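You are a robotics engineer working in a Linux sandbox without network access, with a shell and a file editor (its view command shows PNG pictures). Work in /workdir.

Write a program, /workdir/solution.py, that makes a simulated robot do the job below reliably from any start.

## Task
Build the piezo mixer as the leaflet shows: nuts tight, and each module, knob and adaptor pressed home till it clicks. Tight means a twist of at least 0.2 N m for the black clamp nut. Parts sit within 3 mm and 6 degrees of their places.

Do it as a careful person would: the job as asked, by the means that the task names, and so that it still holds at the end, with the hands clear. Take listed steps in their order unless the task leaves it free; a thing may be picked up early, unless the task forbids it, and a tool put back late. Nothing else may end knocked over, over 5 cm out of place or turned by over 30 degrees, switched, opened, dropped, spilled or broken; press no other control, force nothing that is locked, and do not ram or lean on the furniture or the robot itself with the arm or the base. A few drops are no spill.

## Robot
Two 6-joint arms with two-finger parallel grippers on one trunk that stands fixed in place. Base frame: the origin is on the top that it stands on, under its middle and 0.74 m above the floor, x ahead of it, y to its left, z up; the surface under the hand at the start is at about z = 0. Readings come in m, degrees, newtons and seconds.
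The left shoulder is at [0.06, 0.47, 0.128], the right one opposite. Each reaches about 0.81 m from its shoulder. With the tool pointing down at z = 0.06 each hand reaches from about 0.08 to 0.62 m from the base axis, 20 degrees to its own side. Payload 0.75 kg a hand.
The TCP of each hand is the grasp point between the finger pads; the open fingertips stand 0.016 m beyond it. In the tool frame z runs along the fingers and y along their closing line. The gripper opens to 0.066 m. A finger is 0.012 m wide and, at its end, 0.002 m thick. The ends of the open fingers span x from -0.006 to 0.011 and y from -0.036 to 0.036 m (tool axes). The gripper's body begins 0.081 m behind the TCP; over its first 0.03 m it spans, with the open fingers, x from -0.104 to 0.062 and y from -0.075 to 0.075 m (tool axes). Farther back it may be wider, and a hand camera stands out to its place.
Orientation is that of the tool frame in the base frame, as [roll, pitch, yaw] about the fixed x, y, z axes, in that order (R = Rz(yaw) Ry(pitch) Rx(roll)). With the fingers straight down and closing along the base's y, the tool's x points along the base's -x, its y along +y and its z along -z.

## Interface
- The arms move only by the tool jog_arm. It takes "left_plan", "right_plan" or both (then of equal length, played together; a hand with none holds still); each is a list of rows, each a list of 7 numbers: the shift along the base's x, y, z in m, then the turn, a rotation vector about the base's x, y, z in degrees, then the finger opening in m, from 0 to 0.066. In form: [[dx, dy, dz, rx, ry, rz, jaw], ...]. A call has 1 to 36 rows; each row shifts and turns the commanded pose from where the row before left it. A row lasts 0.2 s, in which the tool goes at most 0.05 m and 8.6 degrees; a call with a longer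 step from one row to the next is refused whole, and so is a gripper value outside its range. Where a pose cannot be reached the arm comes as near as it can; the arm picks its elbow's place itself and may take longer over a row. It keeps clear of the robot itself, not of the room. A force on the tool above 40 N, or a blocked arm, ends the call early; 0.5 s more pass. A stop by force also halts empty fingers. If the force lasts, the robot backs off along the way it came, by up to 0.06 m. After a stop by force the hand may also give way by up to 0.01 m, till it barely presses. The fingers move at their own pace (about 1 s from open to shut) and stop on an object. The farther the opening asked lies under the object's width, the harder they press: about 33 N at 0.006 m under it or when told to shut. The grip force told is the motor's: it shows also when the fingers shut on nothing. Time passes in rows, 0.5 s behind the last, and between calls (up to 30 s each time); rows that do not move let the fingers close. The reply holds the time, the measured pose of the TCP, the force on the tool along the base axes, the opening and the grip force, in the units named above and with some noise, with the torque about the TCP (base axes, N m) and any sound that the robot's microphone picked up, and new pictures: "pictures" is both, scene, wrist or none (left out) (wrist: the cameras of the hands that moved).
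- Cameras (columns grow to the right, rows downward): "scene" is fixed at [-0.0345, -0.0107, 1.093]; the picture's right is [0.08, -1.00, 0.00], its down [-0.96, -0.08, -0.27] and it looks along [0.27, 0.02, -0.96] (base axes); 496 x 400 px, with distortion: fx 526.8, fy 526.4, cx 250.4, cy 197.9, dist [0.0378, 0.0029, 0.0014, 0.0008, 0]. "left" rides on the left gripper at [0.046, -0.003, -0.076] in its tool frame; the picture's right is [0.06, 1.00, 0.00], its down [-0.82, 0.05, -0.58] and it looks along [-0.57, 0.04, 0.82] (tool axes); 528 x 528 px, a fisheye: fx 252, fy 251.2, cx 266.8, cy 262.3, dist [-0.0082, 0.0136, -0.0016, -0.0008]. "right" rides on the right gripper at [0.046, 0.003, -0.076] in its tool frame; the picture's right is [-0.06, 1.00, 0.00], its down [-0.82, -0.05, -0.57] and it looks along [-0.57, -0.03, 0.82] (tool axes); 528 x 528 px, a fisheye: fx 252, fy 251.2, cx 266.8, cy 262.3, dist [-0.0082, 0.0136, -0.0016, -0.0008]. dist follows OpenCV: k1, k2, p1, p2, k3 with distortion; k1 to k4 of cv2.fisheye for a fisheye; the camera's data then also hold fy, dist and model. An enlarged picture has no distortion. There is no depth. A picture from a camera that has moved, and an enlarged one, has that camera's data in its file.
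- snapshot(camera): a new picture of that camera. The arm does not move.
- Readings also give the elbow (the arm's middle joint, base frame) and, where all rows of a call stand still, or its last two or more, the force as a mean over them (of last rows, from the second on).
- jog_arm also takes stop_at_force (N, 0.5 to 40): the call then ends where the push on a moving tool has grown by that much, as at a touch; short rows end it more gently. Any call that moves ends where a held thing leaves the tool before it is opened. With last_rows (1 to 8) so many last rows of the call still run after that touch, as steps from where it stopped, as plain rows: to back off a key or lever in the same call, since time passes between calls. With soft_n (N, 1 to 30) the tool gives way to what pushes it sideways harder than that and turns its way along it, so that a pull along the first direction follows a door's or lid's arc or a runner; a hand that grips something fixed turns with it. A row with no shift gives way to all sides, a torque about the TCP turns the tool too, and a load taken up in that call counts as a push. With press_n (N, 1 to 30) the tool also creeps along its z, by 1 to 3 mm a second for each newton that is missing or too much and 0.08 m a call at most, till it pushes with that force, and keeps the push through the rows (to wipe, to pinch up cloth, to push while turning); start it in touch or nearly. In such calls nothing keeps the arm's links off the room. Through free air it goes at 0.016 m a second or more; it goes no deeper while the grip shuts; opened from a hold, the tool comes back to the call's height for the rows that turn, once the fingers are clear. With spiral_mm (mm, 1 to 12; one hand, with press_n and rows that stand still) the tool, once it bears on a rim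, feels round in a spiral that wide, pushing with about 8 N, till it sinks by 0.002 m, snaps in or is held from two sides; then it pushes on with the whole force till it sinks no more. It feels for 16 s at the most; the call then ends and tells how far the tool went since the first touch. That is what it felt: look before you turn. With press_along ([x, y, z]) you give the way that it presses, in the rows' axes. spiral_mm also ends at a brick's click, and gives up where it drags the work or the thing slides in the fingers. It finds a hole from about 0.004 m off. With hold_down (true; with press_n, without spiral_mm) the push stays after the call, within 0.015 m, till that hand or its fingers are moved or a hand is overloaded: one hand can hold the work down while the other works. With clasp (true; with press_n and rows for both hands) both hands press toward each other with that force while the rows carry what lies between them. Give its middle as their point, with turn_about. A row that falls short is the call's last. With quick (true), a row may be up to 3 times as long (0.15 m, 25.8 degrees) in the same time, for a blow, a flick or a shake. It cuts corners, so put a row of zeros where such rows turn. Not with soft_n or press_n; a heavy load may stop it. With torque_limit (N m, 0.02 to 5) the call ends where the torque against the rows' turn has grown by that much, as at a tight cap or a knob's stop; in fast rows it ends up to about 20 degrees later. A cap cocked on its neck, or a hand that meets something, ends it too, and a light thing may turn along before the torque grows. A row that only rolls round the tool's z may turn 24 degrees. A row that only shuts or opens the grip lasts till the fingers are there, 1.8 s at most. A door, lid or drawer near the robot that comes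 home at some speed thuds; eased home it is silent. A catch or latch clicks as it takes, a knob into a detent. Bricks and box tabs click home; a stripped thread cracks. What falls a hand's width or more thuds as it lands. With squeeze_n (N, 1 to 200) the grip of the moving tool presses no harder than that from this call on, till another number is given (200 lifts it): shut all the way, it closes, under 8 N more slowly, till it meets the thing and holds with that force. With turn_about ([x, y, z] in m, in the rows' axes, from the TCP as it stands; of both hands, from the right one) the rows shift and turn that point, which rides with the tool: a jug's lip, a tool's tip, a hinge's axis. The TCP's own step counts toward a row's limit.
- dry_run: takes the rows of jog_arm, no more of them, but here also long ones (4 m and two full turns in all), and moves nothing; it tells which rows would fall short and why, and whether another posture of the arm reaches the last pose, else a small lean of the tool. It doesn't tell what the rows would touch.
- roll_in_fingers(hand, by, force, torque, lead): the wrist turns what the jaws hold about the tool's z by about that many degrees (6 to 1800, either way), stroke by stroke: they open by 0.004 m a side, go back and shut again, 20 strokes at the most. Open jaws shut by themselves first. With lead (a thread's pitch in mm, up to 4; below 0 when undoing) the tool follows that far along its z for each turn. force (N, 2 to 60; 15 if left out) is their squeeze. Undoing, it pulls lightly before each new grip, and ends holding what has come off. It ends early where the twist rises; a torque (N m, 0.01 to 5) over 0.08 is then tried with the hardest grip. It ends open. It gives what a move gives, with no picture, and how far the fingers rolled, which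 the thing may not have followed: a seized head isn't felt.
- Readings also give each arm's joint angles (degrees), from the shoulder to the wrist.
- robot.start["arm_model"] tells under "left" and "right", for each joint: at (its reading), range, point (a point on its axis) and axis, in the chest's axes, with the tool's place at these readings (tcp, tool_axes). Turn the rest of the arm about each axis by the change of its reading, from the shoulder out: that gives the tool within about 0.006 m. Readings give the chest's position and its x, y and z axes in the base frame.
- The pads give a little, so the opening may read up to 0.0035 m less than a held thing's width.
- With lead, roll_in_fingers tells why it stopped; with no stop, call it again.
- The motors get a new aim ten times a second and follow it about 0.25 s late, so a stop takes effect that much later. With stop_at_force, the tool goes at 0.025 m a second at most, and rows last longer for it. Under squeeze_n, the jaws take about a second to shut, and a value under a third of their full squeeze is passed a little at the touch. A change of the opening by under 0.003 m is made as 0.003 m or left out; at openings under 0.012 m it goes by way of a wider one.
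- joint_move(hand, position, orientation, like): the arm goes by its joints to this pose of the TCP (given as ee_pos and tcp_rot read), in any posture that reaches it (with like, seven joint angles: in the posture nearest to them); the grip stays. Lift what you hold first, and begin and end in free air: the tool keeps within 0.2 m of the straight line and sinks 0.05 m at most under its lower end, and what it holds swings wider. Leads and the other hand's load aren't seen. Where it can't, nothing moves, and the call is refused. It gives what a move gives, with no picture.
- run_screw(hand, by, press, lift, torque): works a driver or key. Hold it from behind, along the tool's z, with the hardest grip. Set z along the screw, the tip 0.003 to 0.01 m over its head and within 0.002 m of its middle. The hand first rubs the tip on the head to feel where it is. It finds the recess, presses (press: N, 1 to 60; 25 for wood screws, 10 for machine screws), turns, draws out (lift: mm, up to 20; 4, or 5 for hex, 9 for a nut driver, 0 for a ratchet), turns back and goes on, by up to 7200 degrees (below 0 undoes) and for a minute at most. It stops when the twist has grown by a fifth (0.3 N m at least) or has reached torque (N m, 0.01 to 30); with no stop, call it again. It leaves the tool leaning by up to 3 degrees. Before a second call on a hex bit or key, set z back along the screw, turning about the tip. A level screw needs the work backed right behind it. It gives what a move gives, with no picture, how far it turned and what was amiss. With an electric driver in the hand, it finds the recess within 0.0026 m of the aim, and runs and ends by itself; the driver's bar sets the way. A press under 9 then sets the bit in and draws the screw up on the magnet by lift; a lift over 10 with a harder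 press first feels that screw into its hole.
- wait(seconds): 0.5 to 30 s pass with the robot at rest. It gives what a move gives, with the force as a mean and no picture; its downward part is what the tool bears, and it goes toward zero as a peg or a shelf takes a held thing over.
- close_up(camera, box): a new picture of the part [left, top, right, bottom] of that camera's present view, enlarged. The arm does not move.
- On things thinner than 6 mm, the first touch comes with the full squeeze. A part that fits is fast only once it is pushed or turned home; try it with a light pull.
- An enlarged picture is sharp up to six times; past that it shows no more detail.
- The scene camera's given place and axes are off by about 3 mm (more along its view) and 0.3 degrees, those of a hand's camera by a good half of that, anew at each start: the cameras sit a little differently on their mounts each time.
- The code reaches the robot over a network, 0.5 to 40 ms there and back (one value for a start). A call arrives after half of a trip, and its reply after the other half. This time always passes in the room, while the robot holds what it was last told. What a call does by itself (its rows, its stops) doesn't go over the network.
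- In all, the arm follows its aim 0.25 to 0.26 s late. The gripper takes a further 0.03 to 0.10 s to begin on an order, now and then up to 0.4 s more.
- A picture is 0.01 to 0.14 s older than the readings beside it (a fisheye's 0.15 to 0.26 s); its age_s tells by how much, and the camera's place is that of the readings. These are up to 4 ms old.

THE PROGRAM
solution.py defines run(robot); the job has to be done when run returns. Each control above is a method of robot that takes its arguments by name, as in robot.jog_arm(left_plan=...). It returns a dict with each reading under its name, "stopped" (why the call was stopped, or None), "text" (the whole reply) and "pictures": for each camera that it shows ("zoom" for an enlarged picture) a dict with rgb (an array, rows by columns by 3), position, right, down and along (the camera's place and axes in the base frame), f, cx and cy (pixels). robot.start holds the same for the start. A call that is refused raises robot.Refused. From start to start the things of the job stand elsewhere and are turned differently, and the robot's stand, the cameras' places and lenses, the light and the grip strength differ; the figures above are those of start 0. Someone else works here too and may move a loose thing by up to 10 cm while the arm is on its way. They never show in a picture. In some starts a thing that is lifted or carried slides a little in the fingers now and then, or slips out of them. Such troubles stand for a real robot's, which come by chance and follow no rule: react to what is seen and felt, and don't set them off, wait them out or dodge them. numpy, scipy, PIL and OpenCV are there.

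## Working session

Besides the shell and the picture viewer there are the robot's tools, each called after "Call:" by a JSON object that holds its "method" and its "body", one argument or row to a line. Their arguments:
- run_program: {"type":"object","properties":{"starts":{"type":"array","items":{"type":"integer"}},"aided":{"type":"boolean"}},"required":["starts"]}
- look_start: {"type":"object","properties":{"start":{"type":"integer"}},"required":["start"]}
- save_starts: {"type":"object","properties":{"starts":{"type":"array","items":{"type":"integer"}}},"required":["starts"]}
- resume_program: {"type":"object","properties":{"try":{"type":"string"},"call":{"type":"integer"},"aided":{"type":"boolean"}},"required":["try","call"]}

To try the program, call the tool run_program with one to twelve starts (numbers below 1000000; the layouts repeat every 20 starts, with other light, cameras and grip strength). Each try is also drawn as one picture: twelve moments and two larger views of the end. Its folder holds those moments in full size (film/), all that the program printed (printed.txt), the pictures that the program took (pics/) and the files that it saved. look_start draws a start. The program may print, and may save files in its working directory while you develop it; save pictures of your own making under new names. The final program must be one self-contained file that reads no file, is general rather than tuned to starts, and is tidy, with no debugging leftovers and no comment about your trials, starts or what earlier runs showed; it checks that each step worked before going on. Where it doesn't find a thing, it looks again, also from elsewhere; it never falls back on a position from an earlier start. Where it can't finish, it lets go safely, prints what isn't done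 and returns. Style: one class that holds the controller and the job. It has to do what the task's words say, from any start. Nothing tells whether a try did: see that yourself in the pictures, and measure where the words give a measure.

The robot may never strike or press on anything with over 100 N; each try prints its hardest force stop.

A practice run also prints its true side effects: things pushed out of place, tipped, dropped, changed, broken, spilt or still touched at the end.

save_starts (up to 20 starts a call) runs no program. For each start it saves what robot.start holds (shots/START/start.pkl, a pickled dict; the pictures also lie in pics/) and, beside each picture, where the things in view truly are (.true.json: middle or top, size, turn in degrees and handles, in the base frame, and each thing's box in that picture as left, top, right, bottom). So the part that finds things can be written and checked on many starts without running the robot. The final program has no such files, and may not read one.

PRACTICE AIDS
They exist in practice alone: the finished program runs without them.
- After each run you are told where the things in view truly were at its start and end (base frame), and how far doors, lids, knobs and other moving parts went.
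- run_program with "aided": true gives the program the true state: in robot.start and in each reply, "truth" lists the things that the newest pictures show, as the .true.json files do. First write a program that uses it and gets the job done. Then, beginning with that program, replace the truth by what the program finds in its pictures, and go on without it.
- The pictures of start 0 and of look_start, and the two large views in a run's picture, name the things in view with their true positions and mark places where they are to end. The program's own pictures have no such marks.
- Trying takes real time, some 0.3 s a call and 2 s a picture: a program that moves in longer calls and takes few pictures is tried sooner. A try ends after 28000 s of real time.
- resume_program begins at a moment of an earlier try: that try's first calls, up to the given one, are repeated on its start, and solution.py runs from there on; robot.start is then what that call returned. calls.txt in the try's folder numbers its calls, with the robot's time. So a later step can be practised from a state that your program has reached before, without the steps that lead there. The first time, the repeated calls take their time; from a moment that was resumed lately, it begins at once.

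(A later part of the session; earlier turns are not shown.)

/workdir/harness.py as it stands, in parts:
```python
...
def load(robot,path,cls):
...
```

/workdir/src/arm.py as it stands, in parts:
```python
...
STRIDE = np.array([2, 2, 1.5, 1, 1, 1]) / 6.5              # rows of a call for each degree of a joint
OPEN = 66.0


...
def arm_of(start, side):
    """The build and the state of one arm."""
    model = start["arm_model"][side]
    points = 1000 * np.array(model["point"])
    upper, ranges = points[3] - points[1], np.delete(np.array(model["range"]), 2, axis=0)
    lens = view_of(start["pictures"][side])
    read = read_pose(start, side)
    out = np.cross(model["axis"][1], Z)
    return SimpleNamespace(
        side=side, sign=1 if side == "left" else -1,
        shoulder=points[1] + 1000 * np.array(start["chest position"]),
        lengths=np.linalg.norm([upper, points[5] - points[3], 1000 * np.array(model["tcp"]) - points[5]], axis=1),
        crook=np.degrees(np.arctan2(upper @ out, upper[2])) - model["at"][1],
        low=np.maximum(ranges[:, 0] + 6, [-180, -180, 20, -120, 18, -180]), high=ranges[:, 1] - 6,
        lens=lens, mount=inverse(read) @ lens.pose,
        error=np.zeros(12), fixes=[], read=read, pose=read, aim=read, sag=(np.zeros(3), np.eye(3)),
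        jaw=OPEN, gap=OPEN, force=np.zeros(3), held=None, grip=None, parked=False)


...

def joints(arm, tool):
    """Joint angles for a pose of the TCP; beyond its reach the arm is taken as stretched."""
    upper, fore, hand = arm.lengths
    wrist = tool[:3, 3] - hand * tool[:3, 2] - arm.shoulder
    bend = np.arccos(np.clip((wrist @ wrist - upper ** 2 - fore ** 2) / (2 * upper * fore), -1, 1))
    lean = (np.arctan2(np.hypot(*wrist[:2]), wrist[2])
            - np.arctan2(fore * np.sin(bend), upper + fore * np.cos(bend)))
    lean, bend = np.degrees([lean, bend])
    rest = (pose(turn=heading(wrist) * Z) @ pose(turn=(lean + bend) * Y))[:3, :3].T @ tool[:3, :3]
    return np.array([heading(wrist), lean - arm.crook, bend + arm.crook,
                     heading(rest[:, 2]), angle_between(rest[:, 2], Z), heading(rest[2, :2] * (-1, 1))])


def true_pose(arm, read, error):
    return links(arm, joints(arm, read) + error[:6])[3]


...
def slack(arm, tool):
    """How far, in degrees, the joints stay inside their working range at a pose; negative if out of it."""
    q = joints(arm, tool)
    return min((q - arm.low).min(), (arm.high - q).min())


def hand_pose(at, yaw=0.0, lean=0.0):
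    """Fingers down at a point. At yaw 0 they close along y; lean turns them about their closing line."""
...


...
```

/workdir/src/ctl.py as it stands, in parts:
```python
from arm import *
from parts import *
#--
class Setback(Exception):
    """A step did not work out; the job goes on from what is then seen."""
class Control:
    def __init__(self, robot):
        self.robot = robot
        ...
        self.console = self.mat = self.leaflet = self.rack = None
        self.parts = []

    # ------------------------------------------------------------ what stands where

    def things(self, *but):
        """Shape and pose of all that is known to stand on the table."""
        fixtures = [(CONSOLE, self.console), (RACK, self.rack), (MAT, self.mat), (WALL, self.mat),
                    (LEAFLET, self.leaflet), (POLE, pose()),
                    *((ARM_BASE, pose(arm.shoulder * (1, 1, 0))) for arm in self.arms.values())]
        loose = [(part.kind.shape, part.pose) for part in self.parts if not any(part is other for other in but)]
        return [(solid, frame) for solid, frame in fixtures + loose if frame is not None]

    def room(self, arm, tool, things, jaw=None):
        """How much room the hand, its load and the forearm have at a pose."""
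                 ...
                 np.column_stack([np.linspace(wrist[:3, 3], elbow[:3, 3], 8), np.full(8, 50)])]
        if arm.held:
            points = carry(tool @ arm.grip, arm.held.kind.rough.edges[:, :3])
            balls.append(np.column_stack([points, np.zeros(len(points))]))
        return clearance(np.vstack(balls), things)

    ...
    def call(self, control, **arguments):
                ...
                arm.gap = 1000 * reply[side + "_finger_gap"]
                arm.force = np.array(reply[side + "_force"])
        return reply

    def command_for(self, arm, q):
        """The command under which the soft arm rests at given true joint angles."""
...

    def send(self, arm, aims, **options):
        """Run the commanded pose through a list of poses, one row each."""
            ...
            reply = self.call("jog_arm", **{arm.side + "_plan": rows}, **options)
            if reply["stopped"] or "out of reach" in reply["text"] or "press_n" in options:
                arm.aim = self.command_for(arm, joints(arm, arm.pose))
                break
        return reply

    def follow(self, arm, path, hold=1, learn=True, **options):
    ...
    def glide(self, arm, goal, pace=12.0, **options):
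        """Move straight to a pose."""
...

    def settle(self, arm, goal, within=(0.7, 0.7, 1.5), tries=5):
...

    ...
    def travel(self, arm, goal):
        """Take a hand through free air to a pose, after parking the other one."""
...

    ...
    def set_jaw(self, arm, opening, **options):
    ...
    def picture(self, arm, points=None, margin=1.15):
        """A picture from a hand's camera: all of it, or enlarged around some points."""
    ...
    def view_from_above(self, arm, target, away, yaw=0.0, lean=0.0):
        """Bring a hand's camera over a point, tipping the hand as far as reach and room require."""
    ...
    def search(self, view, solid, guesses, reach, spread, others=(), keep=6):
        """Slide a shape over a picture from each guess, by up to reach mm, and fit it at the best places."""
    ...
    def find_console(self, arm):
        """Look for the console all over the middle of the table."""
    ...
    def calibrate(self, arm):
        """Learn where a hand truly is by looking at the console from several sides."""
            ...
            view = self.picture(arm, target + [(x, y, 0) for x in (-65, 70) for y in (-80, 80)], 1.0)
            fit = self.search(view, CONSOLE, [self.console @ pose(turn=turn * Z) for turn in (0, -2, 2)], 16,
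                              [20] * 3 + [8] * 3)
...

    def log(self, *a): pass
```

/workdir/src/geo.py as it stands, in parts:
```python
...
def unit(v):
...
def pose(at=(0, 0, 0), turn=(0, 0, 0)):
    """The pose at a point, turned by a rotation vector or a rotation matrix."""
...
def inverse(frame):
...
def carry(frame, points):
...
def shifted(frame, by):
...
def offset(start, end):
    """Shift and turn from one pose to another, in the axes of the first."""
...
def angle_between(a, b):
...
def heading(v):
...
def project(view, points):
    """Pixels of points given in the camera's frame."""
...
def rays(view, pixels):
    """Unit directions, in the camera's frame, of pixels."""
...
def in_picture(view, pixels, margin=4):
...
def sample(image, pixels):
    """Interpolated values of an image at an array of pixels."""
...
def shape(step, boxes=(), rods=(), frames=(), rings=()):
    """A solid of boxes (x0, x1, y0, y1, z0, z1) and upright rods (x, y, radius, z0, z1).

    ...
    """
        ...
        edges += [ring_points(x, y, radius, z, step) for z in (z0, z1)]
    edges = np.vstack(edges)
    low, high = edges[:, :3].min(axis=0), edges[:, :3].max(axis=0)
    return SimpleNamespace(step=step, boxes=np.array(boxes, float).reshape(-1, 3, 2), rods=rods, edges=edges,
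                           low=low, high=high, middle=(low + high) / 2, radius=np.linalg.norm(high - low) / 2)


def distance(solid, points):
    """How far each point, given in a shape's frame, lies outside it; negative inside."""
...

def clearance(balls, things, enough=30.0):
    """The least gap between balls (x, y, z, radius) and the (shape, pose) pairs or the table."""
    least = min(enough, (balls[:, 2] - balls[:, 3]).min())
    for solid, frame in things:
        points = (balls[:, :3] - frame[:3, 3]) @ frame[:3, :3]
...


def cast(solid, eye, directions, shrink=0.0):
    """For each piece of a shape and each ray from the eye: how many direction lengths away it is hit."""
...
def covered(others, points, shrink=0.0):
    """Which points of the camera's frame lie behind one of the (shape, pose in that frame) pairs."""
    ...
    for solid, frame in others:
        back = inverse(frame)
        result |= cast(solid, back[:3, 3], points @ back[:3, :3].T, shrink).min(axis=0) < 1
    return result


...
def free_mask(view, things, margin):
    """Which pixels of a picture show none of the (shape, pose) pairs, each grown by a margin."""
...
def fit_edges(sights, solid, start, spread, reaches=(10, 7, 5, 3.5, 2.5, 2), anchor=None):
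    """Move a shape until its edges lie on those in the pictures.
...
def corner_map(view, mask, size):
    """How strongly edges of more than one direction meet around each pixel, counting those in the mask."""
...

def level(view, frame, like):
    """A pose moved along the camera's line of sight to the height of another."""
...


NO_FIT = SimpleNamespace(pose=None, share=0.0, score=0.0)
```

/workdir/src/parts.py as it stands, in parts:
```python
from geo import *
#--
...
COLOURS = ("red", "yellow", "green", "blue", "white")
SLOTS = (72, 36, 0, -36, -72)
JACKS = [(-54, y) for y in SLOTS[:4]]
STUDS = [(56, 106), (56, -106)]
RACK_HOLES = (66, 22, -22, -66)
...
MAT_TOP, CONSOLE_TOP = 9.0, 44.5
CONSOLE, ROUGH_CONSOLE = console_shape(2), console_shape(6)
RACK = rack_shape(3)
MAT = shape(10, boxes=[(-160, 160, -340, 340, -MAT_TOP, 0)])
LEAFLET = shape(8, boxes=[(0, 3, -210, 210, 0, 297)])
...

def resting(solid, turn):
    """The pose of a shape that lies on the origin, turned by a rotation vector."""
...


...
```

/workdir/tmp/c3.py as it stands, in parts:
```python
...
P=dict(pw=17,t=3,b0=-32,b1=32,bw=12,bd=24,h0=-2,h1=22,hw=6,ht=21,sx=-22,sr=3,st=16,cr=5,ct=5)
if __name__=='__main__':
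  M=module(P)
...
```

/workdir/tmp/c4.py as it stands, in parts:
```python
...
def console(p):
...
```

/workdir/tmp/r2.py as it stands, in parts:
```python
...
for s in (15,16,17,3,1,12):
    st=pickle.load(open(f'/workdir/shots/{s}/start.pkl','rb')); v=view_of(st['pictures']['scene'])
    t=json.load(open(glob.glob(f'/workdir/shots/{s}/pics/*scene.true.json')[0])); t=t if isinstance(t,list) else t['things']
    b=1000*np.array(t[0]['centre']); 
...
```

View /workdir/tmp/m.png

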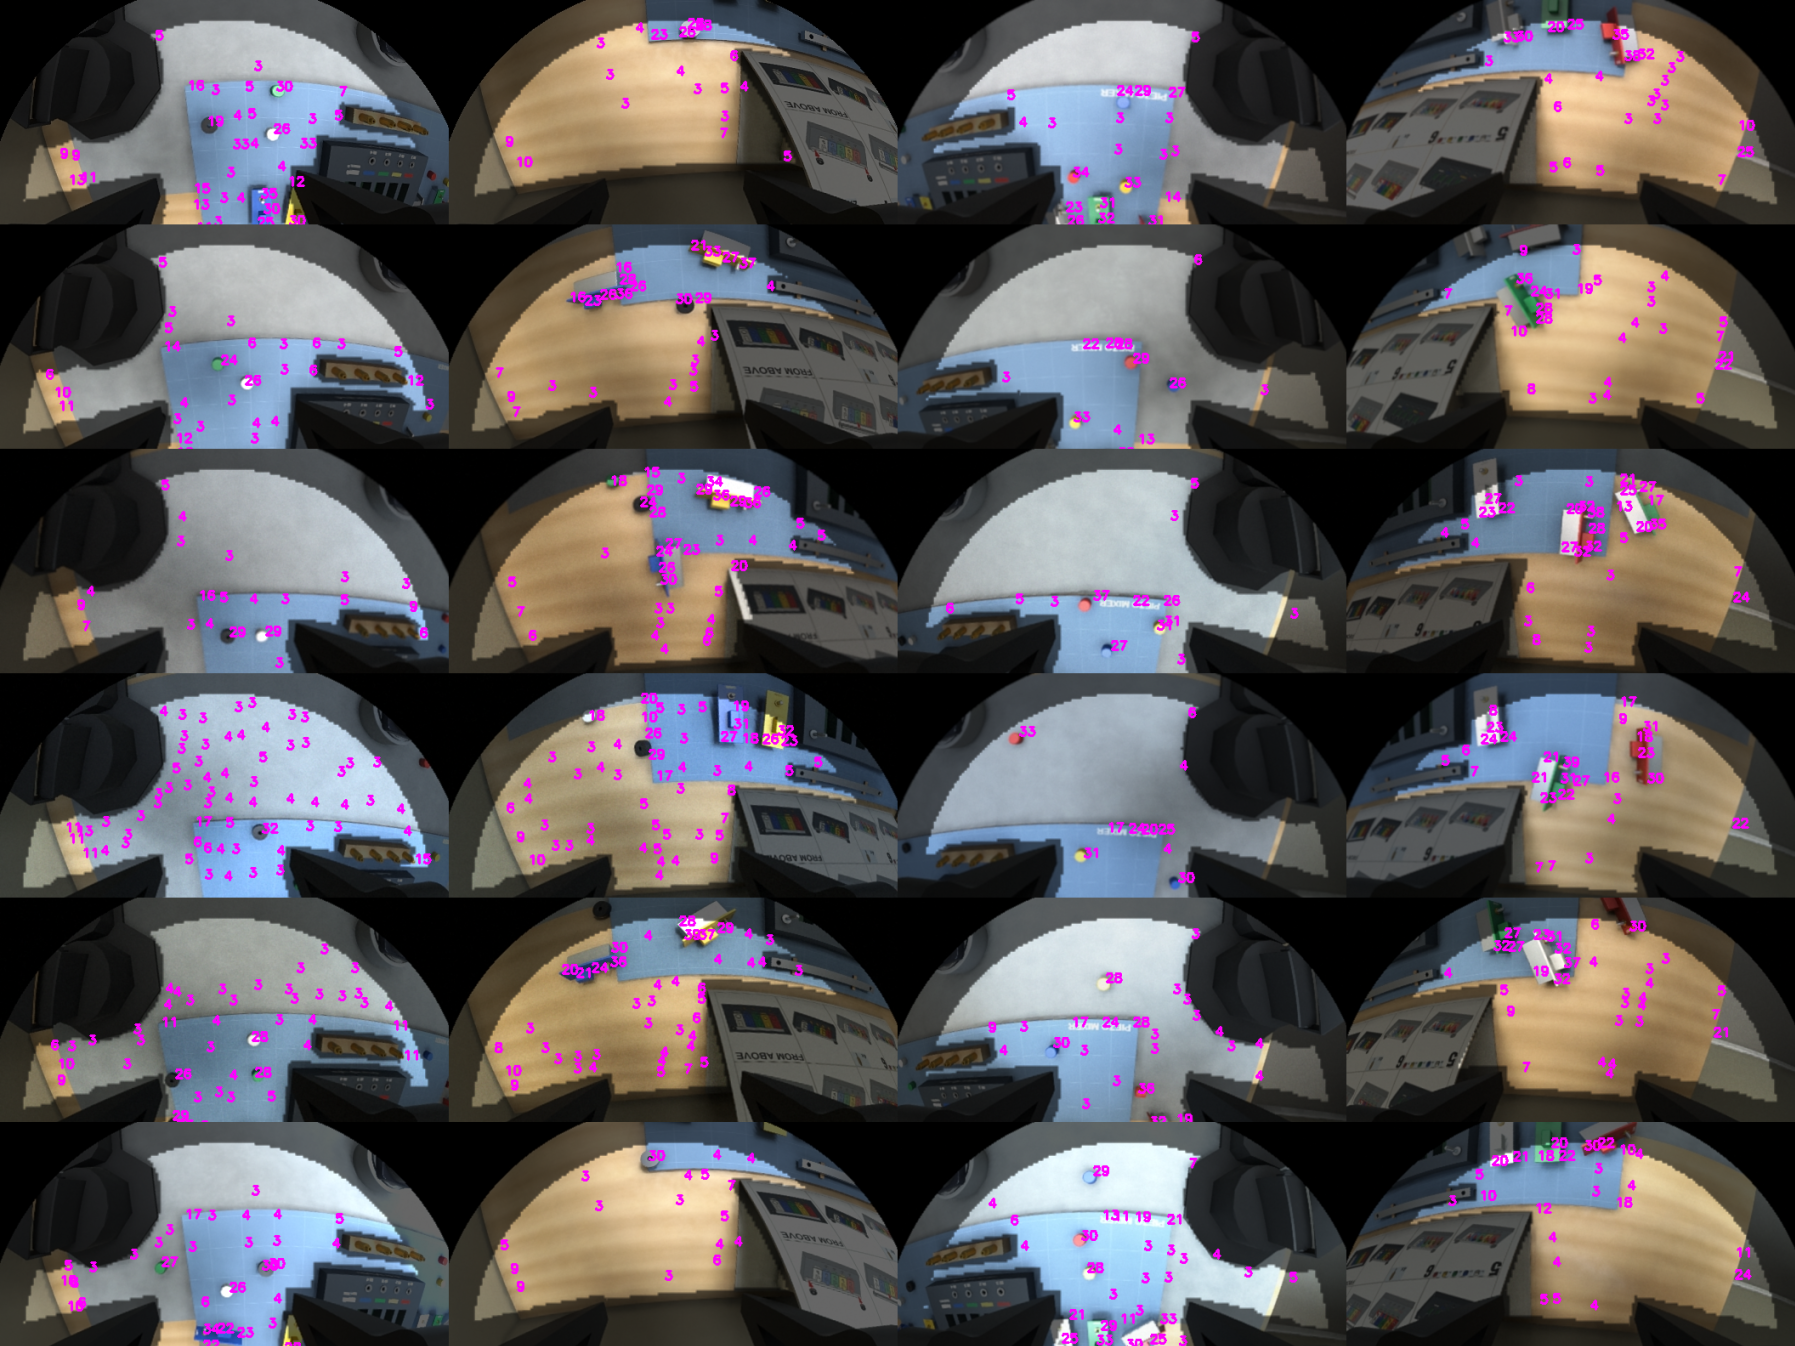

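```bash
cd /workdir && python - <<'E'
a=open('src/arm.py').read()
i=a.index('def joints('); j=a.index('def true_pose(')
a=a[:i]+'''def joints(arm, tool):
    """Joint angles for a pose of the TCP, or an array of poses; beyond its reach the arm is taken as stretched."""
    upper, fore, hand = arm.lengths
    x, y, z = np.moveaxis(tool[..., :3, 3] - hand * tool[..., :3, 2] - arm.shoulder, -1, 0)
    swing = np.arctan2(y, x)
    bend = np.arccos(np.clip((x * x + y * y + z * z - upper ** 2 - fore ** 2) / (2 * upper * fore), -1, 1))
    lean = np.arctan2(np.hypot(x, y), z) - np.arctan2(fore * np.sin(bend), upper + fore * np.cos(bend))
    tx, ty, up = np.moveaxis(tool[..., :3, :3], (-2, -1), (0, 1))
    out, side = np.cos(swing) * tx + np.sin(swing) * ty, np.cos(swing) * ty - np.sin(swing) * tx
    down = np.cos(lean + bend) * out - np.sin(lean + bend) * up
    ahead = np.sin(lean + bend) * out + np.cos(lean + bend) * up
    wrist = np.arctan2(side[2], down[2]), np.arccos(np.clip(ahead[2], -1, 1)), np.arctan2(ahead[1], -ahead[0])
    return np.degrees(np.stack([swing, lean, bend, *wrist], axis=-1)) + arm.crook * np.array([0, -1, 1, 0, 0, 0])


'''+a[j:]
a=a.replace("    return min((q - arm.low).min(), (arm.high - q).min())","    return np.minimum(q - arm.low, arm.high - q).min(axis=-1)")
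a=a.replace('''def hand_pose(''','''def tilt_of(tool):
    """How far the fingers are from pointing straight down."""
    return np.degrees(np.arccos(np.clip(-tool[..., 2, 2], -1, 1)))


def strain(arm, tools):
    """How awkward it is to work at each of some poses, coming and going included; infinite if out of reach."""
    least = np.min([slack(arm, t) for t in (tools, tools @ pose(-APPROACH * Z), pose(LIFT * Z) @ tools)], axis=0)
    cost = (np.maximum(15 - least, 0) / 5) ** 2 + (tilt_of(tools) / 40) ** 2 + (joints(arm, tools)[..., 5] / 150) ** 2
    return np.where((least > 1) & (tilt_of(tools) < 56) & (np.abs(tools[..., 2, 1]) < 0.7), cost, np.inf)


def hand_pose(''')
a=a.replace("OPEN = 66.0","OPEN = 66.0\nAPPROACH, LIFT = 45.0, 50.0                               # a part is neared along the fingers and lifted straight up")
a=a.replace("held=None, grip=None, parked=False)","held=None, hold=None, parked=False)")
open('src/arm.py','w').write(a)

g=open('src/geo.py').read()
g=g.replace('''    edges = np.vstack(edges)
    low, high = edges[:, :3].min(axis=0), edges[:, :3].max(axis=0)
    return SimpleNamespace(step=step, boxes=np.array(boxes, float).reshape(-1, 3, 2), rods=rods, edges=edges,
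                           low=low, high=high, middle=(low + high) / 2, radius=np.linalg.norm(high - low) / 2)
''','''    return solid_of(step, np.array(boxes, float).reshape(-1, 3, 2), list(rods), np.vstack(edges))


def solid_of(step, boxes, rods, edges):
    low, high = edges[:, :3].min(axis=0), edges[:, :3].max(axis=0)
    return SimpleNamespace(step=step, boxes=boxes, rods=rods, edges=edges,
                           low=low, high=high, middle=(low + high) / 2, radius=np.linalg.norm(high - low) / 2)


def joined(first, second, at):
    """One shape out of two, the second with its origin at a point of the first."""
    rods = [rod + np.array([at[0], at[1], 0, at[2], at[2]]) for rod in second.rods]
    return solid_of(first.step, np.vstack([first.boxes, second.boxes + at[:, None]]), first.rods + rods,
                    np.vstack([first.edges, second.edges + np.r_[at, 0, 0, 0]]))
''')
g=g.replace('''        back = inverse(frame)
        result |= cast(solid, back[:3, 3], points @ back[:3, :3].T, shrink).min(axis=0) < 1
''','''        middle = carry(frame, solid.middle)
        nearest = np.clip(points @ middle / (points * points).sum(axis=1), 0, 1)[:, None] * points
        near = np.linalg.norm(nearest - middle, axis=1) < solid.radius + 2 * abs(shrink)
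        if near.any():
            result[near] |= cast(solid, inverse(frame)[:3, 3], points[near] @ frame[:3, :3], shrink).min(axis=0) < 1
''')
g=g.replace('''def level(''','''def painted_pixels(view, solid, frame, pieces, others):
    """The colours of the pixels at which the camera sees certain pieces of a shape."""
    back = inverse(view.pose)
    local = back @ frame
    outline = project(view, carry(local, solid.edges[:, :3]))
    pixels = np.dstack(np.meshgrid(*np.linspace(outline.min(axis=0), outline.max(axis=0), 60).T)).reshape(-1, 2)
    directions = rays(view, pixels)
    hits = cast(solid, inverse(local)[:3, 3], directions @ local[:3, :3], 0.6)
    depth = hits.min(axis=0)
    seen = in_picture(view, pixels) & np.isfinite(depth) & np.isin(hits.argmin(axis=0), pieces)
    seen[seen] = ~covered([(s, back @ f) for s, f in others], directions[seen] * depth[seen, None], -1.5)
    return sample(view.soft, pixels)[seen]


def level(''')
open('src/geo.py','w').write(g)

p=open('src/parts.py').read()
p=p[:p.index('def resting(')]
p=p.replace("from geo import *","from arm import *")
p+='''HUES = unit(np.array([(1, -0.05), (0.1, -1), (-0.9, -0.43), (-0.62, 0.78)]))  # as log(R / G) and log(B / G)
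PALEST = np.array([0.2, 0.2, 0.2, 0.33])                                      # below these a part is white


def tint_of(colours):
    """How strongly some pixels show red, yellow, green and blue; glare may have bleached most of them."""
    if len(colours) < 30:
        return np.zeros(4)
    chroma = np.log((colours[:, [0, 2]] + 8) / (colours[:, [1]] + 8))
    return np.percentile(chroma @ HUES.T - np.abs(chroma @ (HUES[:, ::-1] * (1, -1)).T), 75, axis=0)


def colour_of(tint):
    return COLOURS[np.argmax(np.r_[tint - PALEST, 0])]


def resting(solid, turn):
    """The pose of a shape that lies on the origin, turned by a rotation vector."""
    frame = pose(turn=turn)
    return shifted(frame, -carry(frame, solid.middle) * (1, 1, 0) - carry(frame, solid.edges[:, :3])[:, 2].min() * Z)


def grips(at, yaws, leans, depth, width):
    """Poses of the TCP in a part's frame, with the fingertips a depth beyond a point and the width they meet."""
    return [(hand_pose(at, yaw, sign * lean) @ pose((-2.5, 0, depth - 16)), width)
            for yaw in yaws for lean in leans for sign in ((1, -1) if lean else (1,))]


def kind_of(name, make, step, symmetry, tilts, rests, holds, seats, entry, push, painted=()):
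    """All that is known of one kind of part.

    symmetry: turning it by this angle about its z changes nothing. tilts: how it may be found lying.
    rests: how it may be set down. entry: its height over the seat when it first meets the console.
    push: the force that takes it home. painted: the pieces of its shape that show its colour.
    """
    solid = make(step)

    def lying(tilts, step):
        yaws = lambda tilt: range(0, 360 if tilt % 180 else max(symmetry, step), step)
        return [pose(turn=yaw * Z) @ resting(solid, tilt * X) for tilt in tilts for yaw in yaws(tilt)]

    return SimpleNamespace(
        name=name, shape=solid, rough=make(3 * step), round=symmetry < 20, painted=painted,
        spins=np.array([pose(turn=spin * Z) for spin in range(0, 360, symmetry)]),
        lies=lying(tilts, 20 if solid.radius < 30 else 10 if solid.radius < 80 else 4), rests=lying(rests, 30),
        holds=np.array([hold for hold, _ in holds]), widths=[width for _, width in holds],
        seats={label: pose(at) for label, at in seats.items()}, entry=entry, push=push)


MODULE = kind_of(
    "module", module_shape, 1.5, 360, (0, 78, -78), (0, 78, -78),
    grips((10, 0, 11.5), (0, 180), (0, 10, 20), 6.5, 12)
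    + grips((10, 0, 11.5), (90, -90), (0, 15, 33, 39, 45, 58, 72), 5.5, 23.6),
    {colour: (20, y, 0) for colour, y in zip(COLOURS, SLOTS)}, 26.4, 25, painted=(1, 2))
BAR = kind_of(
    "locking bar", bar_shape, 2, 180, (0,), (0,),
    [hold for y in (0, 20, -20) for hold in grips((0, y, -4), (90,), (0, 10, 20, 30), 4, 14)],
    {"only": (56, 0, 15)}, 29.5, 4)
NUT = kind_of(
    "clamp nut", nut_shape, 0.8, 15, (0, 30), (0,),
    grips((-2, 0, 10), (0,), (0, 15, 30, 45), 4.5, 25.6),
    {side: (*stud, 15) for side, stud in zip(("left", "right"), STUDS)}, 17.5, 5)
KNOB = kind_of(
    "knob", knob_shape, 0.7, 15, (0, 90, 180), (0, 90),
    grips((0, 0, 10), (0,), (0, 10, 20, 40, 45, 50, 70, 90, 135, 160), 5, 19),
    {colour: (-5, y, 4.3) for colour, y in zip(COLOURS, SLOTS)}, 10.6, 20, painted=(0, 1))
ADAPTOR = kind_of(
    "adaptor", adaptor_shape, 0.8, 15, (90,), (90,),
    grips((0, 0, 17), (0,), (0, 10, 20, 40, 45, 50, 90), 4, 13.8),
    {f"IN {n + 1}": (*jack, 2) for n, jack in enumerate(JACKS)}, 26, 20)
STEPS = (MODULE, BAR, NUT, KNOB, ADAPTOR)
'''
open('src/parts.py','w').write(p)

s=open('src/ctl.py').read()
s=s.replace("from arm import *\n","")
s=s.replace('''        self.parts = []
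''','''        self.built = CONSOLE   # the console with all that has been fitted to it
        self.parts = []        # the loose parts that have been found
        self.unfilled = {kind.name: dict(kind.seats) for kind in STEPS}
        self.clicked = False
''')
s=s.replace("[(CONSOLE, self.console), (RACK","[(self.built, self.console), (RACK")
s=s.replace("def things(self, *but):","def things(self, but=None):").replace("if not any(part is other for other in but)]","if part is not but]")
s=s.replace("def room(self, arm, tool, things, jaw=None):","def room(self, arm, tool, things, jaw=None):").replace('''        if arm.held:
            points = carry(tool @ arm.grip,''','''        if arm.held and not jaw:
            points = carry(tool @ inverse(arm.hold),''')
s=s.replace('''                arm.force = np.array(reply[side + "_force"])
''','''                arm.force = np.array(reply[side + "_force"])
        self.clicked |= "snap" in reply["text"] or "click" in reply["text"]
''')
s=s.replace('''            if reply["stopped"] or "out of reach" in reply["text"] or "press_n" in options:
                arm.aim = self.command_for(arm, joints(arm, arm.pose))
                break
        return reply
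''','''            trouble = reply["stopped"] or "out of reach" in reply["text"] and "out of reach"
            if trouble or "press_n" in options:
                arm.aim = self.command_for(arm, joints(arm, arm.pose))
            if arm.held and (arm.gap < arm.held.width - 5 or "left the tool" in str(trouble)):
                part, arm.held = arm.held, None
                self.lose(part, arm.pose[:3, 3])
                raise Setback(f"the {part.kind.name} slipped out of the {arm.side} hand")
            if trouble and "spiral_mm" not in options:
                raise Setback(f"the {arm.side} hand stopped: {trouble}")
        return reply
''')
s=s.replace("fit = self.search(view, CONSOLE, [self.console @","fit = self.search(view, self.built, [self.console @")
open('src/ctl.py','w').write(s)
E
cat > src/see.py <<'E'
from ctl import *
#--
class Seeing(Control):

    # ------------------------------------------------------------ finding the parts

    def ground(self, start, direction):
        """Where a ray first meets the table or something fixed on it."""
        fixed = [(self.built, self.console), (MAT, self.mat)]
        hits = [cast(solid, carry(inverse(frame), start), direction[None] @ frame[:3, :3]).min()
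                for solid, frame in fixed]
        return start + direction * min(*hits, start[2] / max(-direction[2], 1e-3))

    def in_the_way(self, view, at, but=None):
        """The things around a point that may hide what lies there."""
        return view.others + [(solid, frame) for solid, frame in self.things(but) if solid is not MAT
                              and distance(solid, carry(inverse(frame), [at]))[0] < 90]

    def identify(self, view, at, kind, reach, but=None, guesses=()):
        """The best fit of a part of some kind, however it lies, near a point."""
        others = self.in_the_way(view, at, but)
        floors = {round(self.ground(at + (dx, dy, 100), -Z)[2]) for dx in (-6, 6) for dy in (-6, 6)}
        lies = [shifted(lie, (*at[:2], floor)) for floor in {min(floors), max(floors)} for lie in kind.lies]
        fits = []
        for group in (lies, guesses):
            rough = self.search(view, kind.rough, group, reach, [60, 60, 4, 12, 12, 12], others, 8) if group else NO_FIT
            if rough.share:
                fits.append(fit_edges([(view, others)], kind.shape, rough.pose, [5, 5, 3, 8, 8, 8], (4, 3, 2, 2)))
        return max(fits, key=lambda fit: fit.score, default=NO_FIT)

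    def note_colour(self, part, view):
        others = self.in_the_way(view, part.pose[:3, 3], part)
        if part.kind.painted:
            tint = tint_of(painted_pixels(view, part.kind.shape, part.pose, part.kind.painted, others))
            part.tint = np.maximum(part.tint, tint)

    def add_part(self, kind, fit, view):
        """Enter a part that was seen, unless a better find takes up its place."""
        middle = carry(fit.pose, [kind.shape.middle])
        rivals = [part for part in self.parts if distance(part.kind.shape, carry(inverse(part.pose), middle))[0] < 2
                  or distance(kind.shape, carry(inverse(fit.pose) @ part.pose, [part.kind.shape.middle]))[0] < 2]
        if all(part.score < fit.score for part in rivals):
            part = SimpleNamespace(kind=kind, pose=fit.pose, score=fit.score, tint=np.zeros(4), misses=0, width=0)
            self.parts = [other for other in self.parts if not any(other is rival for rival in rivals)] + [part]
            self.note_colour(part, view)
            self.log('found', view, fit, part)

    def lose(self, part, near):
        self.parts = [other for other in self.parts if other is not part]
        self.last_seen = near

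    def scan(self, arm, kinds, on_console=False):
        """Look closely at everything in a camera's view that is not accounted for."""
        view = self.picture(arm)
        skip = (MAT, self.built) if on_console else (MAT,)
        things = lambda: [thing for thing in self.things() if not any(thing[0] is solid for solid in skip)]
        corners = corner_map(view, free_mask(view, things(), 5) * free_mask(view, view.others, 2), 5)
        for _ in range(40):
            row, column = np.unravel_index(corners.argmax(), corners.shape)
            if corners[row, column] < 0.13:
                break
            cv2.circle(corners, (int(column), int(row)), 12, 0, -1)
            at = self.ground(view.pose[:3, 3], view.pose[:3, :3] @ rays(view, (column, row))[0])
            if not -90 < at[0] < 700 or abs(at[1]) > 570:
                continue
            size = max(kind.shape.radius for kind in kinds)
            near = self.picture(arm, at + (10 + 1.5 * size) * np.array([X, -X, Y, -Y]), 1.0)
            fits = [(self.identify(near, at, kind, 5 + 0.75 * kind.shape.radius), kind) for kind in kinds]
            fit, kind = max(fits, key=lambda item: item[0].score * (item[0].share > 0.6))
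            self.log('peak', near, fit, fits)
            if fit.share > 0.6 and fit.score > 1.2 * kind.shape.radius:
                self.add_part(kind, fit, near)
                corners *= free_mask(view, [(kind.shape, fit.pose)], 10)

    def survey_middle(self, arm):
        """Find the leaflet, the bar and the rack with its adaptors, which are laid out around the console."""
        self.view_from_above(arm, carry(self.console, (20, 0, -30)), 320)
        view = self.picture(arm)
        turned = lambda frame: [pose(frame[:3, 3], yaw * Z) @ pose(turn=frame[:3, :3]) for yaw in (0, -3, 3, -6, 6)]
        fit = self.search(view, LEAFLET, turned(self.leaflet), 30, [20, 20, 1, 0.3, 3, 3])
        self.log('leaflet', view, fit)
        if fit.share > 0.6:
            self.leaflet = fit.pose
        for x, solid in ((124, BAR.shape), (-125, RACK)):
            guess = self.console @ pose((x, 0, -17.5 if x > 0 else -7.5))
            self.view_from_above(arm, guess[:3, 3], 230, 0)
            view = self.picture(arm, carry(guess, solid.edges[:, :3]), 1.25)
            fit = self.search(view, solid, turned(guess), 25, [30, 30, 1, 0.5, 0.5, 4], [(self.built, self.console)])
            self.log('middle', view, fit)
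            if solid is RACK:
                self.rack = fit.pose if fit.share > 0.5 else guess
                for y in RACK_HOLES:
                    self.add_part(ADAPTOR, SimpleNamespace(pose=self.rack @ pose(y * Y), score=0, share=0), view)
            elif fit.share > 0.6:
                self.add_part(BAR, fit, view)

    def stations(self, wide):
        """The places over which the cameras are held to search the table, and by which hand."""
        far = self.mat[0, 3] + 170
        rows = [(x, 280) for x in np.linspace(100, far, 3)]
        if wide:
            rows = [(x, y) for x in np.linspace(60, far + 60, 4) for y in (110, 400)]
        return [(arm, np.array([x, y * arm.sign, 10])) for arm in self.arms.values() for x, y in rows]

    def survey(self):
        for arm in self.arms.values():
            self.calibrate(arm)
        self.survey_middle(arm)
        for arm, place in self.stations(False)[::-1]:
            if self.view_from_above(arm, place, 330):
                self.scan(arm, (MODULE, KNOB, NUT))

    def hunt(self, kind):
        """Search until a part of some kind that is still needed turns up, beginning where one was last seen."""
        near = self.last_seen * (1, 1, 0) + 10 * Z
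        nearest = min(self.arms.values(), key=lambda arm: np.linalg.norm(arm.shoulder - near))
        by_distance = lambda places: sorted(places, key=lambda place: np.linalg.norm(place[1] - near))
        for arm, place in [(nearest, near), *by_distance(self.stations(False)), *by_distance(self.stations(True))]:
            if self.view_from_above(arm, place, 300):
                for on_console in (False, True)[:1 + (np.linalg.norm(place - self.console[:3, 3]) < 220)]:
                    self.scan(arm, (kind,), on_console)
                    if self.needed(kind):
                        return
        raise Setback(f"no {kind.name} is to be found")

    # ------------------------------------------------------------ looking closely

    def details(self, arm, kind, frame, margin=1.3):
        """Enlarged pictures of a part; of a long one, its ends and its middle."""
        points = carry(frame, kind.rough.edges[:, :3])
        if kind is not BAR:
            return [self.picture(arm, points, margin)]
        pieces = [points[np.abs(kind.rough.edges[:, 1] - y) < 30] for y in (-100, 0, 100)]
        camera = inverse(arm.pose @ arm.mount)
        return [self.picture(arm, piece, margin) for piece in pieces
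                if in_picture(arm.lens, project(arm.lens, carry(camera, piece)), 12).mean() > 0.3]

    def refine(self, views, solid, start, spread, reach, but=None):
        """Fit a shape near a pose. Bevels give false fits along the line of sight, so it is tried at three depths."""
        sights = [(view, self.in_the_way(view, start[:3, 3], but)) for view in views]
        ray = carry(start, solid.middle) - views[-1].pose[:3, 3]
        pixels = reach * views[-1].focal[0] / np.linalg.norm(ray)
        fit = fit_edges(sights, solid, start, spread, np.geomspace(max(pixels, 4), 2.5, 6))
        return max([fit] + [fit_edges(sights, solid, shifted(fit.pose, depth * unit(ray)), spread, (5, 4, 3, 2.5), start)
                            for depth in (-2, 2)], key=lambda fit: fit.score)

    def inspect(self, arm, part, yaw):
        """Look at a part from above to learn whether it is still there and how it lies."""
        kind = part.kind
        at = carry(part.pose, kind.shape.middle)
        away = 150 + 0.8 * kind.shape.radius
        if not any(self.view_from_above(arm, at, away * farther, yaw + turn)
                   for farther in (1, 1.5) for turn in (0, 45, -45, 90, -90)):
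            raise Setback(f"the {kind.name} cannot be looked at")
        view = self.picture(arm, at + (kind.shape.radius + 15) * np.array([X, -X, Y, -Y]), 1.0)
        guesses = [part.pose, part.pose @ pose(turn=180 * Z)][:1 + (kind is MODULE)]
        fit = self.identify(view, at, kind, 14, part, guesses)
        self.log('inspect', view, fit, part)
        if fit.share < 0.6:
            self.lose(part, at)
            raise Setback(f"the {kind.name} is no longer where it was")
        part.pose, part.score = fit.pose, fit.score
        self.note_colour(part, view)
        return view

    def check_hold(self, arm):
        """Learn how a held part sits in the fingers; tells whether it has slid."""
        part = arm.held
        part.pose = arm.pose @ inverse(arm.hold)
        views = self.details(arm, part.kind, part.pose, 1.5)
        still = self.refine(views, part.kind.shape, part.pose, [1, 1, 1, 0.7, 0.7, 0.7], 1.5, part)
        moved = self.refine(views, part.kind.shape, part.pose, [6, 6, 6, 12, 12, 12], 4, part)
        fit = moved if moved.score > 1.15 * still.score else still
        self.log('held', views[-1], fit, part, still, moved)
        if fit.share < 0.5:
            return True
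        change = offset(part.pose, fit.pose)
        part.pose, arm.hold = fit.pose, inverse(fit.pose) @ arm.pose
        self.note_colour(part, views[-1])
        return np.abs(change).max() > 3

    def check_console(self, arm, seat):
        """Learn where the console stands as this hand sees it from here."""
        at = carry(self.console, seat[:3, 3] * (1, 1, 0))
        view = self.picture(arm, at + [(x, y, 0) for x in (-50, 50) for y in (-50, 50)], 1.0)
        others = view.others + [(part.kind.shape, part.pose) for part in self.parts]
        local = joined(shape(1, rings=[(0, 0, 0.1, -1)]), self.built, -seat[:3, 3])
        fit = fit_edges([(view, others)], local, self.console @ seat, [3, 3, 1.5, 0.3, 0.3, 1])
        self.log('console', view, fit, local, others)
        if fit.share < 0.6:
            self.console = self.find_console(arm)
            raise Setback("the console was not where it had been")
        self.console = fit.pose @ inverse(seat)
E
cat > src/job.py <<'E'
from see import *
#--
class Job(Seeing):

    # ------------------------------------------------------------ planning

    def seat_for(self, part):
        """The name of the empty seat that a part belongs in, if there is one."""
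        seats = self.unfilled[part.kind.name]
        if part.kind.painted:
            return colour_of(part.tint) if colour_of(part.tint) in seats else None
        return min(seats, key=lambda name: np.linalg.norm((self.console @ seats[name] - part.pose)[:2, 3]), default=None)

    def needed(self, kind):
        return [part for part in self.parts if part.kind is kind and self.seat_for(part)]

    def entered(self, part):
        """Whether a part already sits in or on its seat."""
        miss = offset(self.console @ part.kind.seats[self.seat_for(part)], part.pose)
        return (np.hypot(*miss[:2]) < 3.5 and -4 < miss[2] < part.kind.entry - 2
                and angle_between(part.pose[:3, 2], Z) < 12)

    def spots(self):
        """Level places at which a part may be set down."""
        on_mat = [(x, y * side, 0) for side in (1, -1) for x, y in (
            (-112, 125), (-112, 170), (-112, 225), (-50, 180), (-50, 250), (15, 190), (15, 260), (80, 200), (80, 270))]
        on_table = [(-215, y, -MAT_TOP) for y in (0, 50, -50, 110, -110, 180, -180)]
        return carry(self.mat, on_mat + on_table)

    def plan(self, part):
        """The first move on the cheapest way of a part to its seat, by way of other resting places if need be.

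        Costs are kept for each rest, spin of the part, arm and grip. They begin as a matter of reach;
        room is checked only for those that the cheapest way would use, until one way has passed.
        """
        kind, arms, things = part.kind, list(self.arms.values()), self.things(part)
        if kind.round:
            part.pose = part.pose @ pose(turn=(heading(part.pose[2, :2]) - 90) * Z)
        holder = next((arm for arm in arms if arm.held is part), None)
        holds, widths = kind.holds, kind.widths
        if holder:
            holder.hold = inverse(part.pose) @ holder.pose
            holds, widths = np.array([holder.hold, *holds]), [part.width, *widths]
        seat = self.seat_for(part)
        rests = np.array([part.pose, self.console @ kind.seats[seat] if seat else part.pose,
                          *(shifted(rest, spot) for spot in self.spots() for rest in kind.rests)])
        tools = rests[:, None, None] @ kind.spins[:, None] @ holds
        cost = np.stack([strain(arm, tools) for arm in arms], axis=2)
        cost[1] += ((tilt_of(tools[1]) / (1 if kind is NUT else 8)) ** 2)[:, None]
        cost[2:] += np.where(rests[2:, 2, 2] > 0.9, 0, 5)[:, None, None, None]
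        checked = np.zeros(cost.shape, bool)
        if holder:
            cost[0] = np.inf
            cost[0, 0, arms.index(holder), 0], checked[0] = 0, True
            cost[1, :, :, 0] += 0 if seat and part.misses < 2 else np.inf
        while True:
            way = cheapest_way(cost.min(axis=1).reshape(len(rests), -1), 12)
            if not way:
                return None
            total, ends = way
            ends = [(rest, cost[rest, :, hold // len(holds), hold % len(holds)].argmin(), *divmod(hold, len(holds)))
                    for rest, hold in ends]
            end = next((end for end in ends if not checked[end]), None)
            if end is None:
                (_, spin, side, grip), (rest, last_spin, _, _) = ends[:2]
                return SimpleNamespace(cost=total, arm=arms[side], hold=kind.spins[spin] @ holds[grip], width=widths[grip],
                                       goal=rests[rest] @ kind.spins[last_spin], seat=seat if rest == 1 else None)
            rest, spin, side, grip = end
            checked[end] = True
            outline = carry(rests[rest], kind.rough.edges[:, :3])
            if rest > 1 and clearance(np.column_stack([outline + 30 * Z * 0, np.zeros(len(outline))]),
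                                      [thing for thing in things if thing[0] is not MAT], floor=False) < 14:
                cost[rest] = np.inf
                continue
            tool = tools[rest, spin, grip]
            room = min(self.room(arms[side], near, things, widths[grip] + SPARE) for near in (
                tool, shifted(tool, 25 * Z), *(tool @ pose(-back * Z) for back in (12, 28, APPROACH))))
            cost[end] += (max(7 - room, 0) / 2.5) ** 2 if room > 0 else np.inf

    # ------------------------------------------------------------ handling

    def choose(self, kind):
        """The part of a kind that is easiest to fit next, and its first move."""
        if not self.needed(kind):
            self.hunt(kind)
        moves = [(move, part) for part in self.needed(kind) for move in [self.plan(part)] if move]
        if not moves:
            for part in self.needed(kind):
                self.lose(part, part.pose[:3, 3])
            raise Setback(f"no hand can get at a {kind.name}")
        return min(moves, key=lambda item: item[0].cost)

    def take(self, kind):
        """Grip a part; it is lifted unless it already sits at its seat."""
        move, part = self.choose(kind)
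        self.set_jaw(move.arm, OPEN)
        looker = move.arm
        above = self.inspect(looker, part, heading(-(part.pose @ move.hold)[:3, 0]))
        move = self.seat_for(part) and self.plan(part)
        if not move:
            raise Setback(f"the {kind.name} is not as it had seemed")
        arm = move.arm
        self.log('move', None, move, part)
        self.set_jaw(arm, move.width + SPARE)
        self.travel(arm, part.pose @ move.hold @ pose(-APPROACH * Z))
        views = self.details(arm, kind, part.pose)
        fit = self.refine([above] * (arm is looker) + views, kind.shape, part.pose, [4, 4, 3, 5, 5, 5], 3, part)
        fit = self.refine(views, kind.shape, fit.pose, [1, 1, 0.7, 0.7, 0.7, 1], 1, part)
        self.log('near', views[-1], fit, part)
        if fit.share < 0.55:
            raise Setback(f"the {kind.name} is not as it had seemed")
        part.pose = fit.pose
        self.note_colour(part, views[-1])
        tool = part.pose @ move.hold
        self.glide(arm, tool @ pose(-18 * Z))
        self.settle(arm, tool @ pose(-18 * Z), (1, 1, 1.5), 3)
        self.glide(arm, tool, 4, learn=False)
        self.log('at', None, offset(tool, arm.pose), arm)
        self.set_jaw(arm, 0)
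        self.log('shut', None, offset(tool, arm.pose), arm)
        if not -4 < arm.gap - move.width < 2:
            raise Setback(f"the fingers did not close on the {kind.name}")
        grasped = inverse(arm.pose) @ part.pose
        off_centre = carry(grasped, carry(move.hold, (2.5, 0, 11)))[1]
        arm.held, arm.hold, part.width = part, inverse(shifted(grasped, -off_centre * Y)), move.width
        part.misses = 0
        if not self.entered(part):
            self.glide(arm, shifted(arm.pose, LIFT * Z), 5)
            self.check_hold(arm)
        return arm

    def release(self, arm):
        """Open the fingers and draw them back."""
        part, arm.held = arm.held, None
        part.pose = arm.pose @ inverse(arm.hold)
        self.set_jaw(arm, part.width + SPARE)
        self.glide(arm, arm.pose @ pose(-APPROACH * Z), 6)

    def press(self, arm, force, rows=8, **options):
        reply = self.send(arm, [arm.aim] * rows, press_n=force, press_along=[0, 0, -1], **options)
        self.log('press', None, reply, arm, force)
        return reply

    def deliver(self, arm):
        """Take the held part to its seat, or to a place from where it can be gripped better."""
        part, kind = arm.held, arm.held.kind
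        part.pose = arm.pose @ inverse(arm.hold)
        if self.seat_for(part) and self.entered(part):
            return self.send_home(arm, self.seat_for(part))
        move = self.plan(part)
        if not move:
            raise Setback(f"there is no place for the {kind.name}")
        self.log('move', None, move, part)
        self.travel(arm, shifted(move.goal, LIFT * Z) @ arm.hold)
        if self.check_hold(arm):
            return None
        if not move.seat:
            self.glide(arm, shifted(move.goal, 10 * Z) @ arm.hold)
            self.settle(arm, shifted(move.goal, 10 * Z) @ arm.hold, (2, 2, 1.5), 2)
            self.glide(arm, shifted(move.goal, -1.5 * Z) @ arm.hold, 3, learn=False)
            self.log('down', None, offset(move.goal, arm.pose @ inverse(arm.hold)), arm)
            return self.release(arm)
        self.check_console(arm, kind.seats[move.seat])
        self.enter(arm, move)
        return self.send_home(arm, move.seat)

    def enter(self, arm, move):
        """Lower the held part into the mouth of its seat."""
        part, kind = arm.held, arm.held.kind
        seat = kind.seats[move.seat]
        spin = min(kind.spins, key=lambda spin: np.abs(offset(self.console @ seat @ spin, move.goal)[3:]).sum())
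        over = lambda height: self.console @ seat @ pose(height * Z) @ spin @ arm.hold
        height = lambda: offset(self.console @ seat, arm.pose @ inverse(arm.hold))[2]
        self.glide(arm, over(kind.entry + 6))
        self.settle(arm, over(kind.entry + 6))
        self.check_hold(arm)
        self.check_console(arm, seat)
        self.settle(arm, over(kind.entry + 5), (0.4, 0.4, 2), 6)
        self.log('over', None, offset(over(kind.entry + 5), arm.pose), arm)
        self.glide(arm, over(kind.entry - 5), 2, learn=False)
        self.log('in', None, offset(over(kind.entry - 5), arm.pose), arm)
        if height() > kind.entry - 2.5:
            self.press(arm, 9, spiral_mm=3)
        if height() > kind.entry - 2.5:
            part.misses += 1
            self.glide(arm, over(LIFT), 5)
            raise Setback(f"the {kind.name} did not go in")
        if height() > 11:
            self.glide(arm, over(9), 3, learn=False)
            self.log('deep', None, offset(over(9), arm.pose), arm)

    def send_home(self, arm, name):
        """Press or screw the held part home, let go of it and see whether it sits right."""
        part, kind = arm.held, arm.held.kind
        seat = kind.seats[name]
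        self.clicked = False
        self.press(arm, kind.push, soft_n=2)
        self.log('home', None, offset(self.console @ seat, arm.pose @ inverse(arm.hold)), arm)
        self.press(arm, 2, soft_n=2)
        self.release(arm)
        self.check_console(arm, seat)
        views = self.details(arm, kind, part.pose)
        fit = self.refine(views, kind.shape, part.pose, [2, 2, 3, 2, 2, 2], 2, part)
        self.log('seated', views[-1], fit, part, offset(self.console @ seat, fit.pose))
        self.built = joined(self.built, kind.rough, seat[:3, 3])
        self.lose(part, part.pose[:3, 3])
        del self.unfilled[kind.name][name]

    def recover(self):
        """Get a hand that has met trouble back into free air."""
        for arm in self.arms.values():
            if not arm.parked and not arm.held:
                self.set_jaw(arm, max(arm.jaw, arm.gap + SPARE))
                if self.room(arm, arm.pose, self.things()) < 25:
                    self.glide(arm, arm.pose @ pose(-APPROACH * Z), 6)

    def step(self, kind):
        """Fit all parts of one kind."""
        for _ in range(8 * len(kind.seats) + 6):
            if not self.unfilled[kind.name]:
                return
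            try:
                self.deliver(next((arm for arm in self.arms.values() if arm.held), None) or self.take(kind))
            except Setback as setback:
                print(f"Trying again: {setback}.")
                self.recover()
        raise Setback(f"the {kind.name} would not go on")
E
python - <<'E'
g=open('/workdir/src/geo.py').read()
g=g.replace('''def clearance(balls, things, enough=30.0):
    """The least gap between balls (x, y, z, radius) and the (shape, pose) pairs or the table."""
    least = min(enough, (balls[:, 2] - balls[:, 3]).min())
''','''def clearance(balls, things, least=30.0):
    """The smallest gap between balls (x, y, z, radius) and (shape, pose) pairs, if it is under the least so far."""
''')
g+='''

# ---------------------------------------------------------------- planning

def cheapest_way(cost, toll):
    """The cheapest chain of moves from rest 0 to rest 1, if each costs a toll and cost[rest, hold] at both ends.

    Gives the total and the (rest, hold) pairs at the ends of the moves, or None.
    """
    left = np.where(np.arange(len(cost)) == 1, 0, np.inf)
    for _ in range(5):
        onward = (cost[1:] + left[1:, None]).min(axis=0)
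        left = np.minimum(left, (cost + onward).min(axis=1) + toll)
    if np.isinf(left[0]):
        return None
    rest, ends = 0, []
    while rest != 1:
        hold = (cost[rest] + onward).argmin()
        ends.append((rest, hold))
        rest = 1 + (cost[1:, hold] + left[1:]).argmin()
        ends.append((rest, hold))
    return left[0], ends
'''
open('/workdir/src/geo.py','w').write(g)
s=open('/workdir/src/ctl.py').read()
s=s.replace("        return clearance(np.vstack(balls), things)","        balls = np.vstack(balls)\n        return clearance(balls, things, min(30, (balls[:, 2] - balls[:, 3]).min()))")
s=s.replace("        self.clicked = False\n","        self.clicked = False\n        self.last_seen = np.zeros(3)\n")
open('/workdir/src/ctl.py','w').write(s)
j=open('/workdir/src/job.py').read()
j=j.replace("outline + 30 * Z * 0","outline").replace(", floor=False","")
j=j.replace("cost[0, 0, arms.index(holder), 0]","cost[0, 0, int(holder is arms[1]), 0]")
open('/workdir/src/job.py','w').write(j)
a=open('/workdir/src/arm.py').read()
a=a.replace("OPEN = 66.0","OPEN, SPARE = 66.0, 14.0                                  # the jaws' widest, and their play around a part")
open('/workdir/src/arm.py','w').write(a)
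E
cat > tmp/p1.py <<'E'
import sys; sys.path.insert(0,'/workdir')
from dbg import *
from job import *
import time
class Rb: pass
def world(s):
    r=Rb(); r.start=pickle.load(open(f'/workdir/shots/{s}/start.pkl','rb')); c=Job(r)
    T=json.load(open(glob.glob(f'/workdir/shots/{s}/pics/*scene.true.json')[0])); T=T if isinstance(T,list) else T['things']
    b=1000*np.array(T[0]['centre']); c.console=pose((b[0]-124,b[1],44.5)); c.mat=c.console@pose((-10,0,-35.5)); c.leaflet=c.mat@pose((178,0,-9),25*Y); c.rack=c.console@pose((-125,0,-7.5))
    for t in T:
        K=[k for k in STEPS if k.name.split()[-1] in t['name']][0]; p=1000*np.array(t['centre']); tilt=t.get('tilt',0)
        if K is MODULE: tilt*=(-1)**(s+len(t['name']))
        F=pose(turn=(t['yaw']+90)*Z)@pose(turn=tilt*X); F=shifted(F,p-carry(F,K.shape.middle))
        if K is MODULE and tilt==0: F[2,3]+=0
        tint=np.zeros(4); col=t['name'].split()[0]
        if col in COLOURS[:4]: tint[COLOURS.index(col)]=1
        c.parts.append(SimpleNamespace(kind=K,pose=F,tint=tint,misses=0,name=t['name'],width=0))
    return c
if __name__=='__main__':
  for s in range(20):
    c=world(s); out=[]; t0=time.time()
    for K in STEPS:
        while c.needed(K):
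            ms=[(m,p) for p in c.needed(K) for m in [c.plan(p)] if m]
            if not ms: out.append('FAIL '+str([p.name for p in c.needed(K)])); break
            m,p=min(ms,key=lambda x:x[0].cost); o=f'{p.name[0]}{K.name.split()[-1][0].upper()}'
            while True:
                o+=f'{m.arm.side[0]}{tilt_of(p.pose@m.hold):.0f}'
                if m.seat: break
                o+='_' if m.goal[2,2]>.9 else '~'; p.pose=m.goal; m=c.plan(p)
            out.append(o+(f'({m.cost:.0f})' if m.cost>22 else '')); c.built=joined(c.built,K.rough,K.seats[m.seat][:3,3]); c.lose(p,0); del c.unfilled[K.name][m.seat]
    print(s,' '.join(out),round(time.time()-t0))
E
python tmp/p1.py
```

```text
Still running in the background as job /tmp/bash_jobs.1000/a8ecf039ce3c (pid 3237).
```

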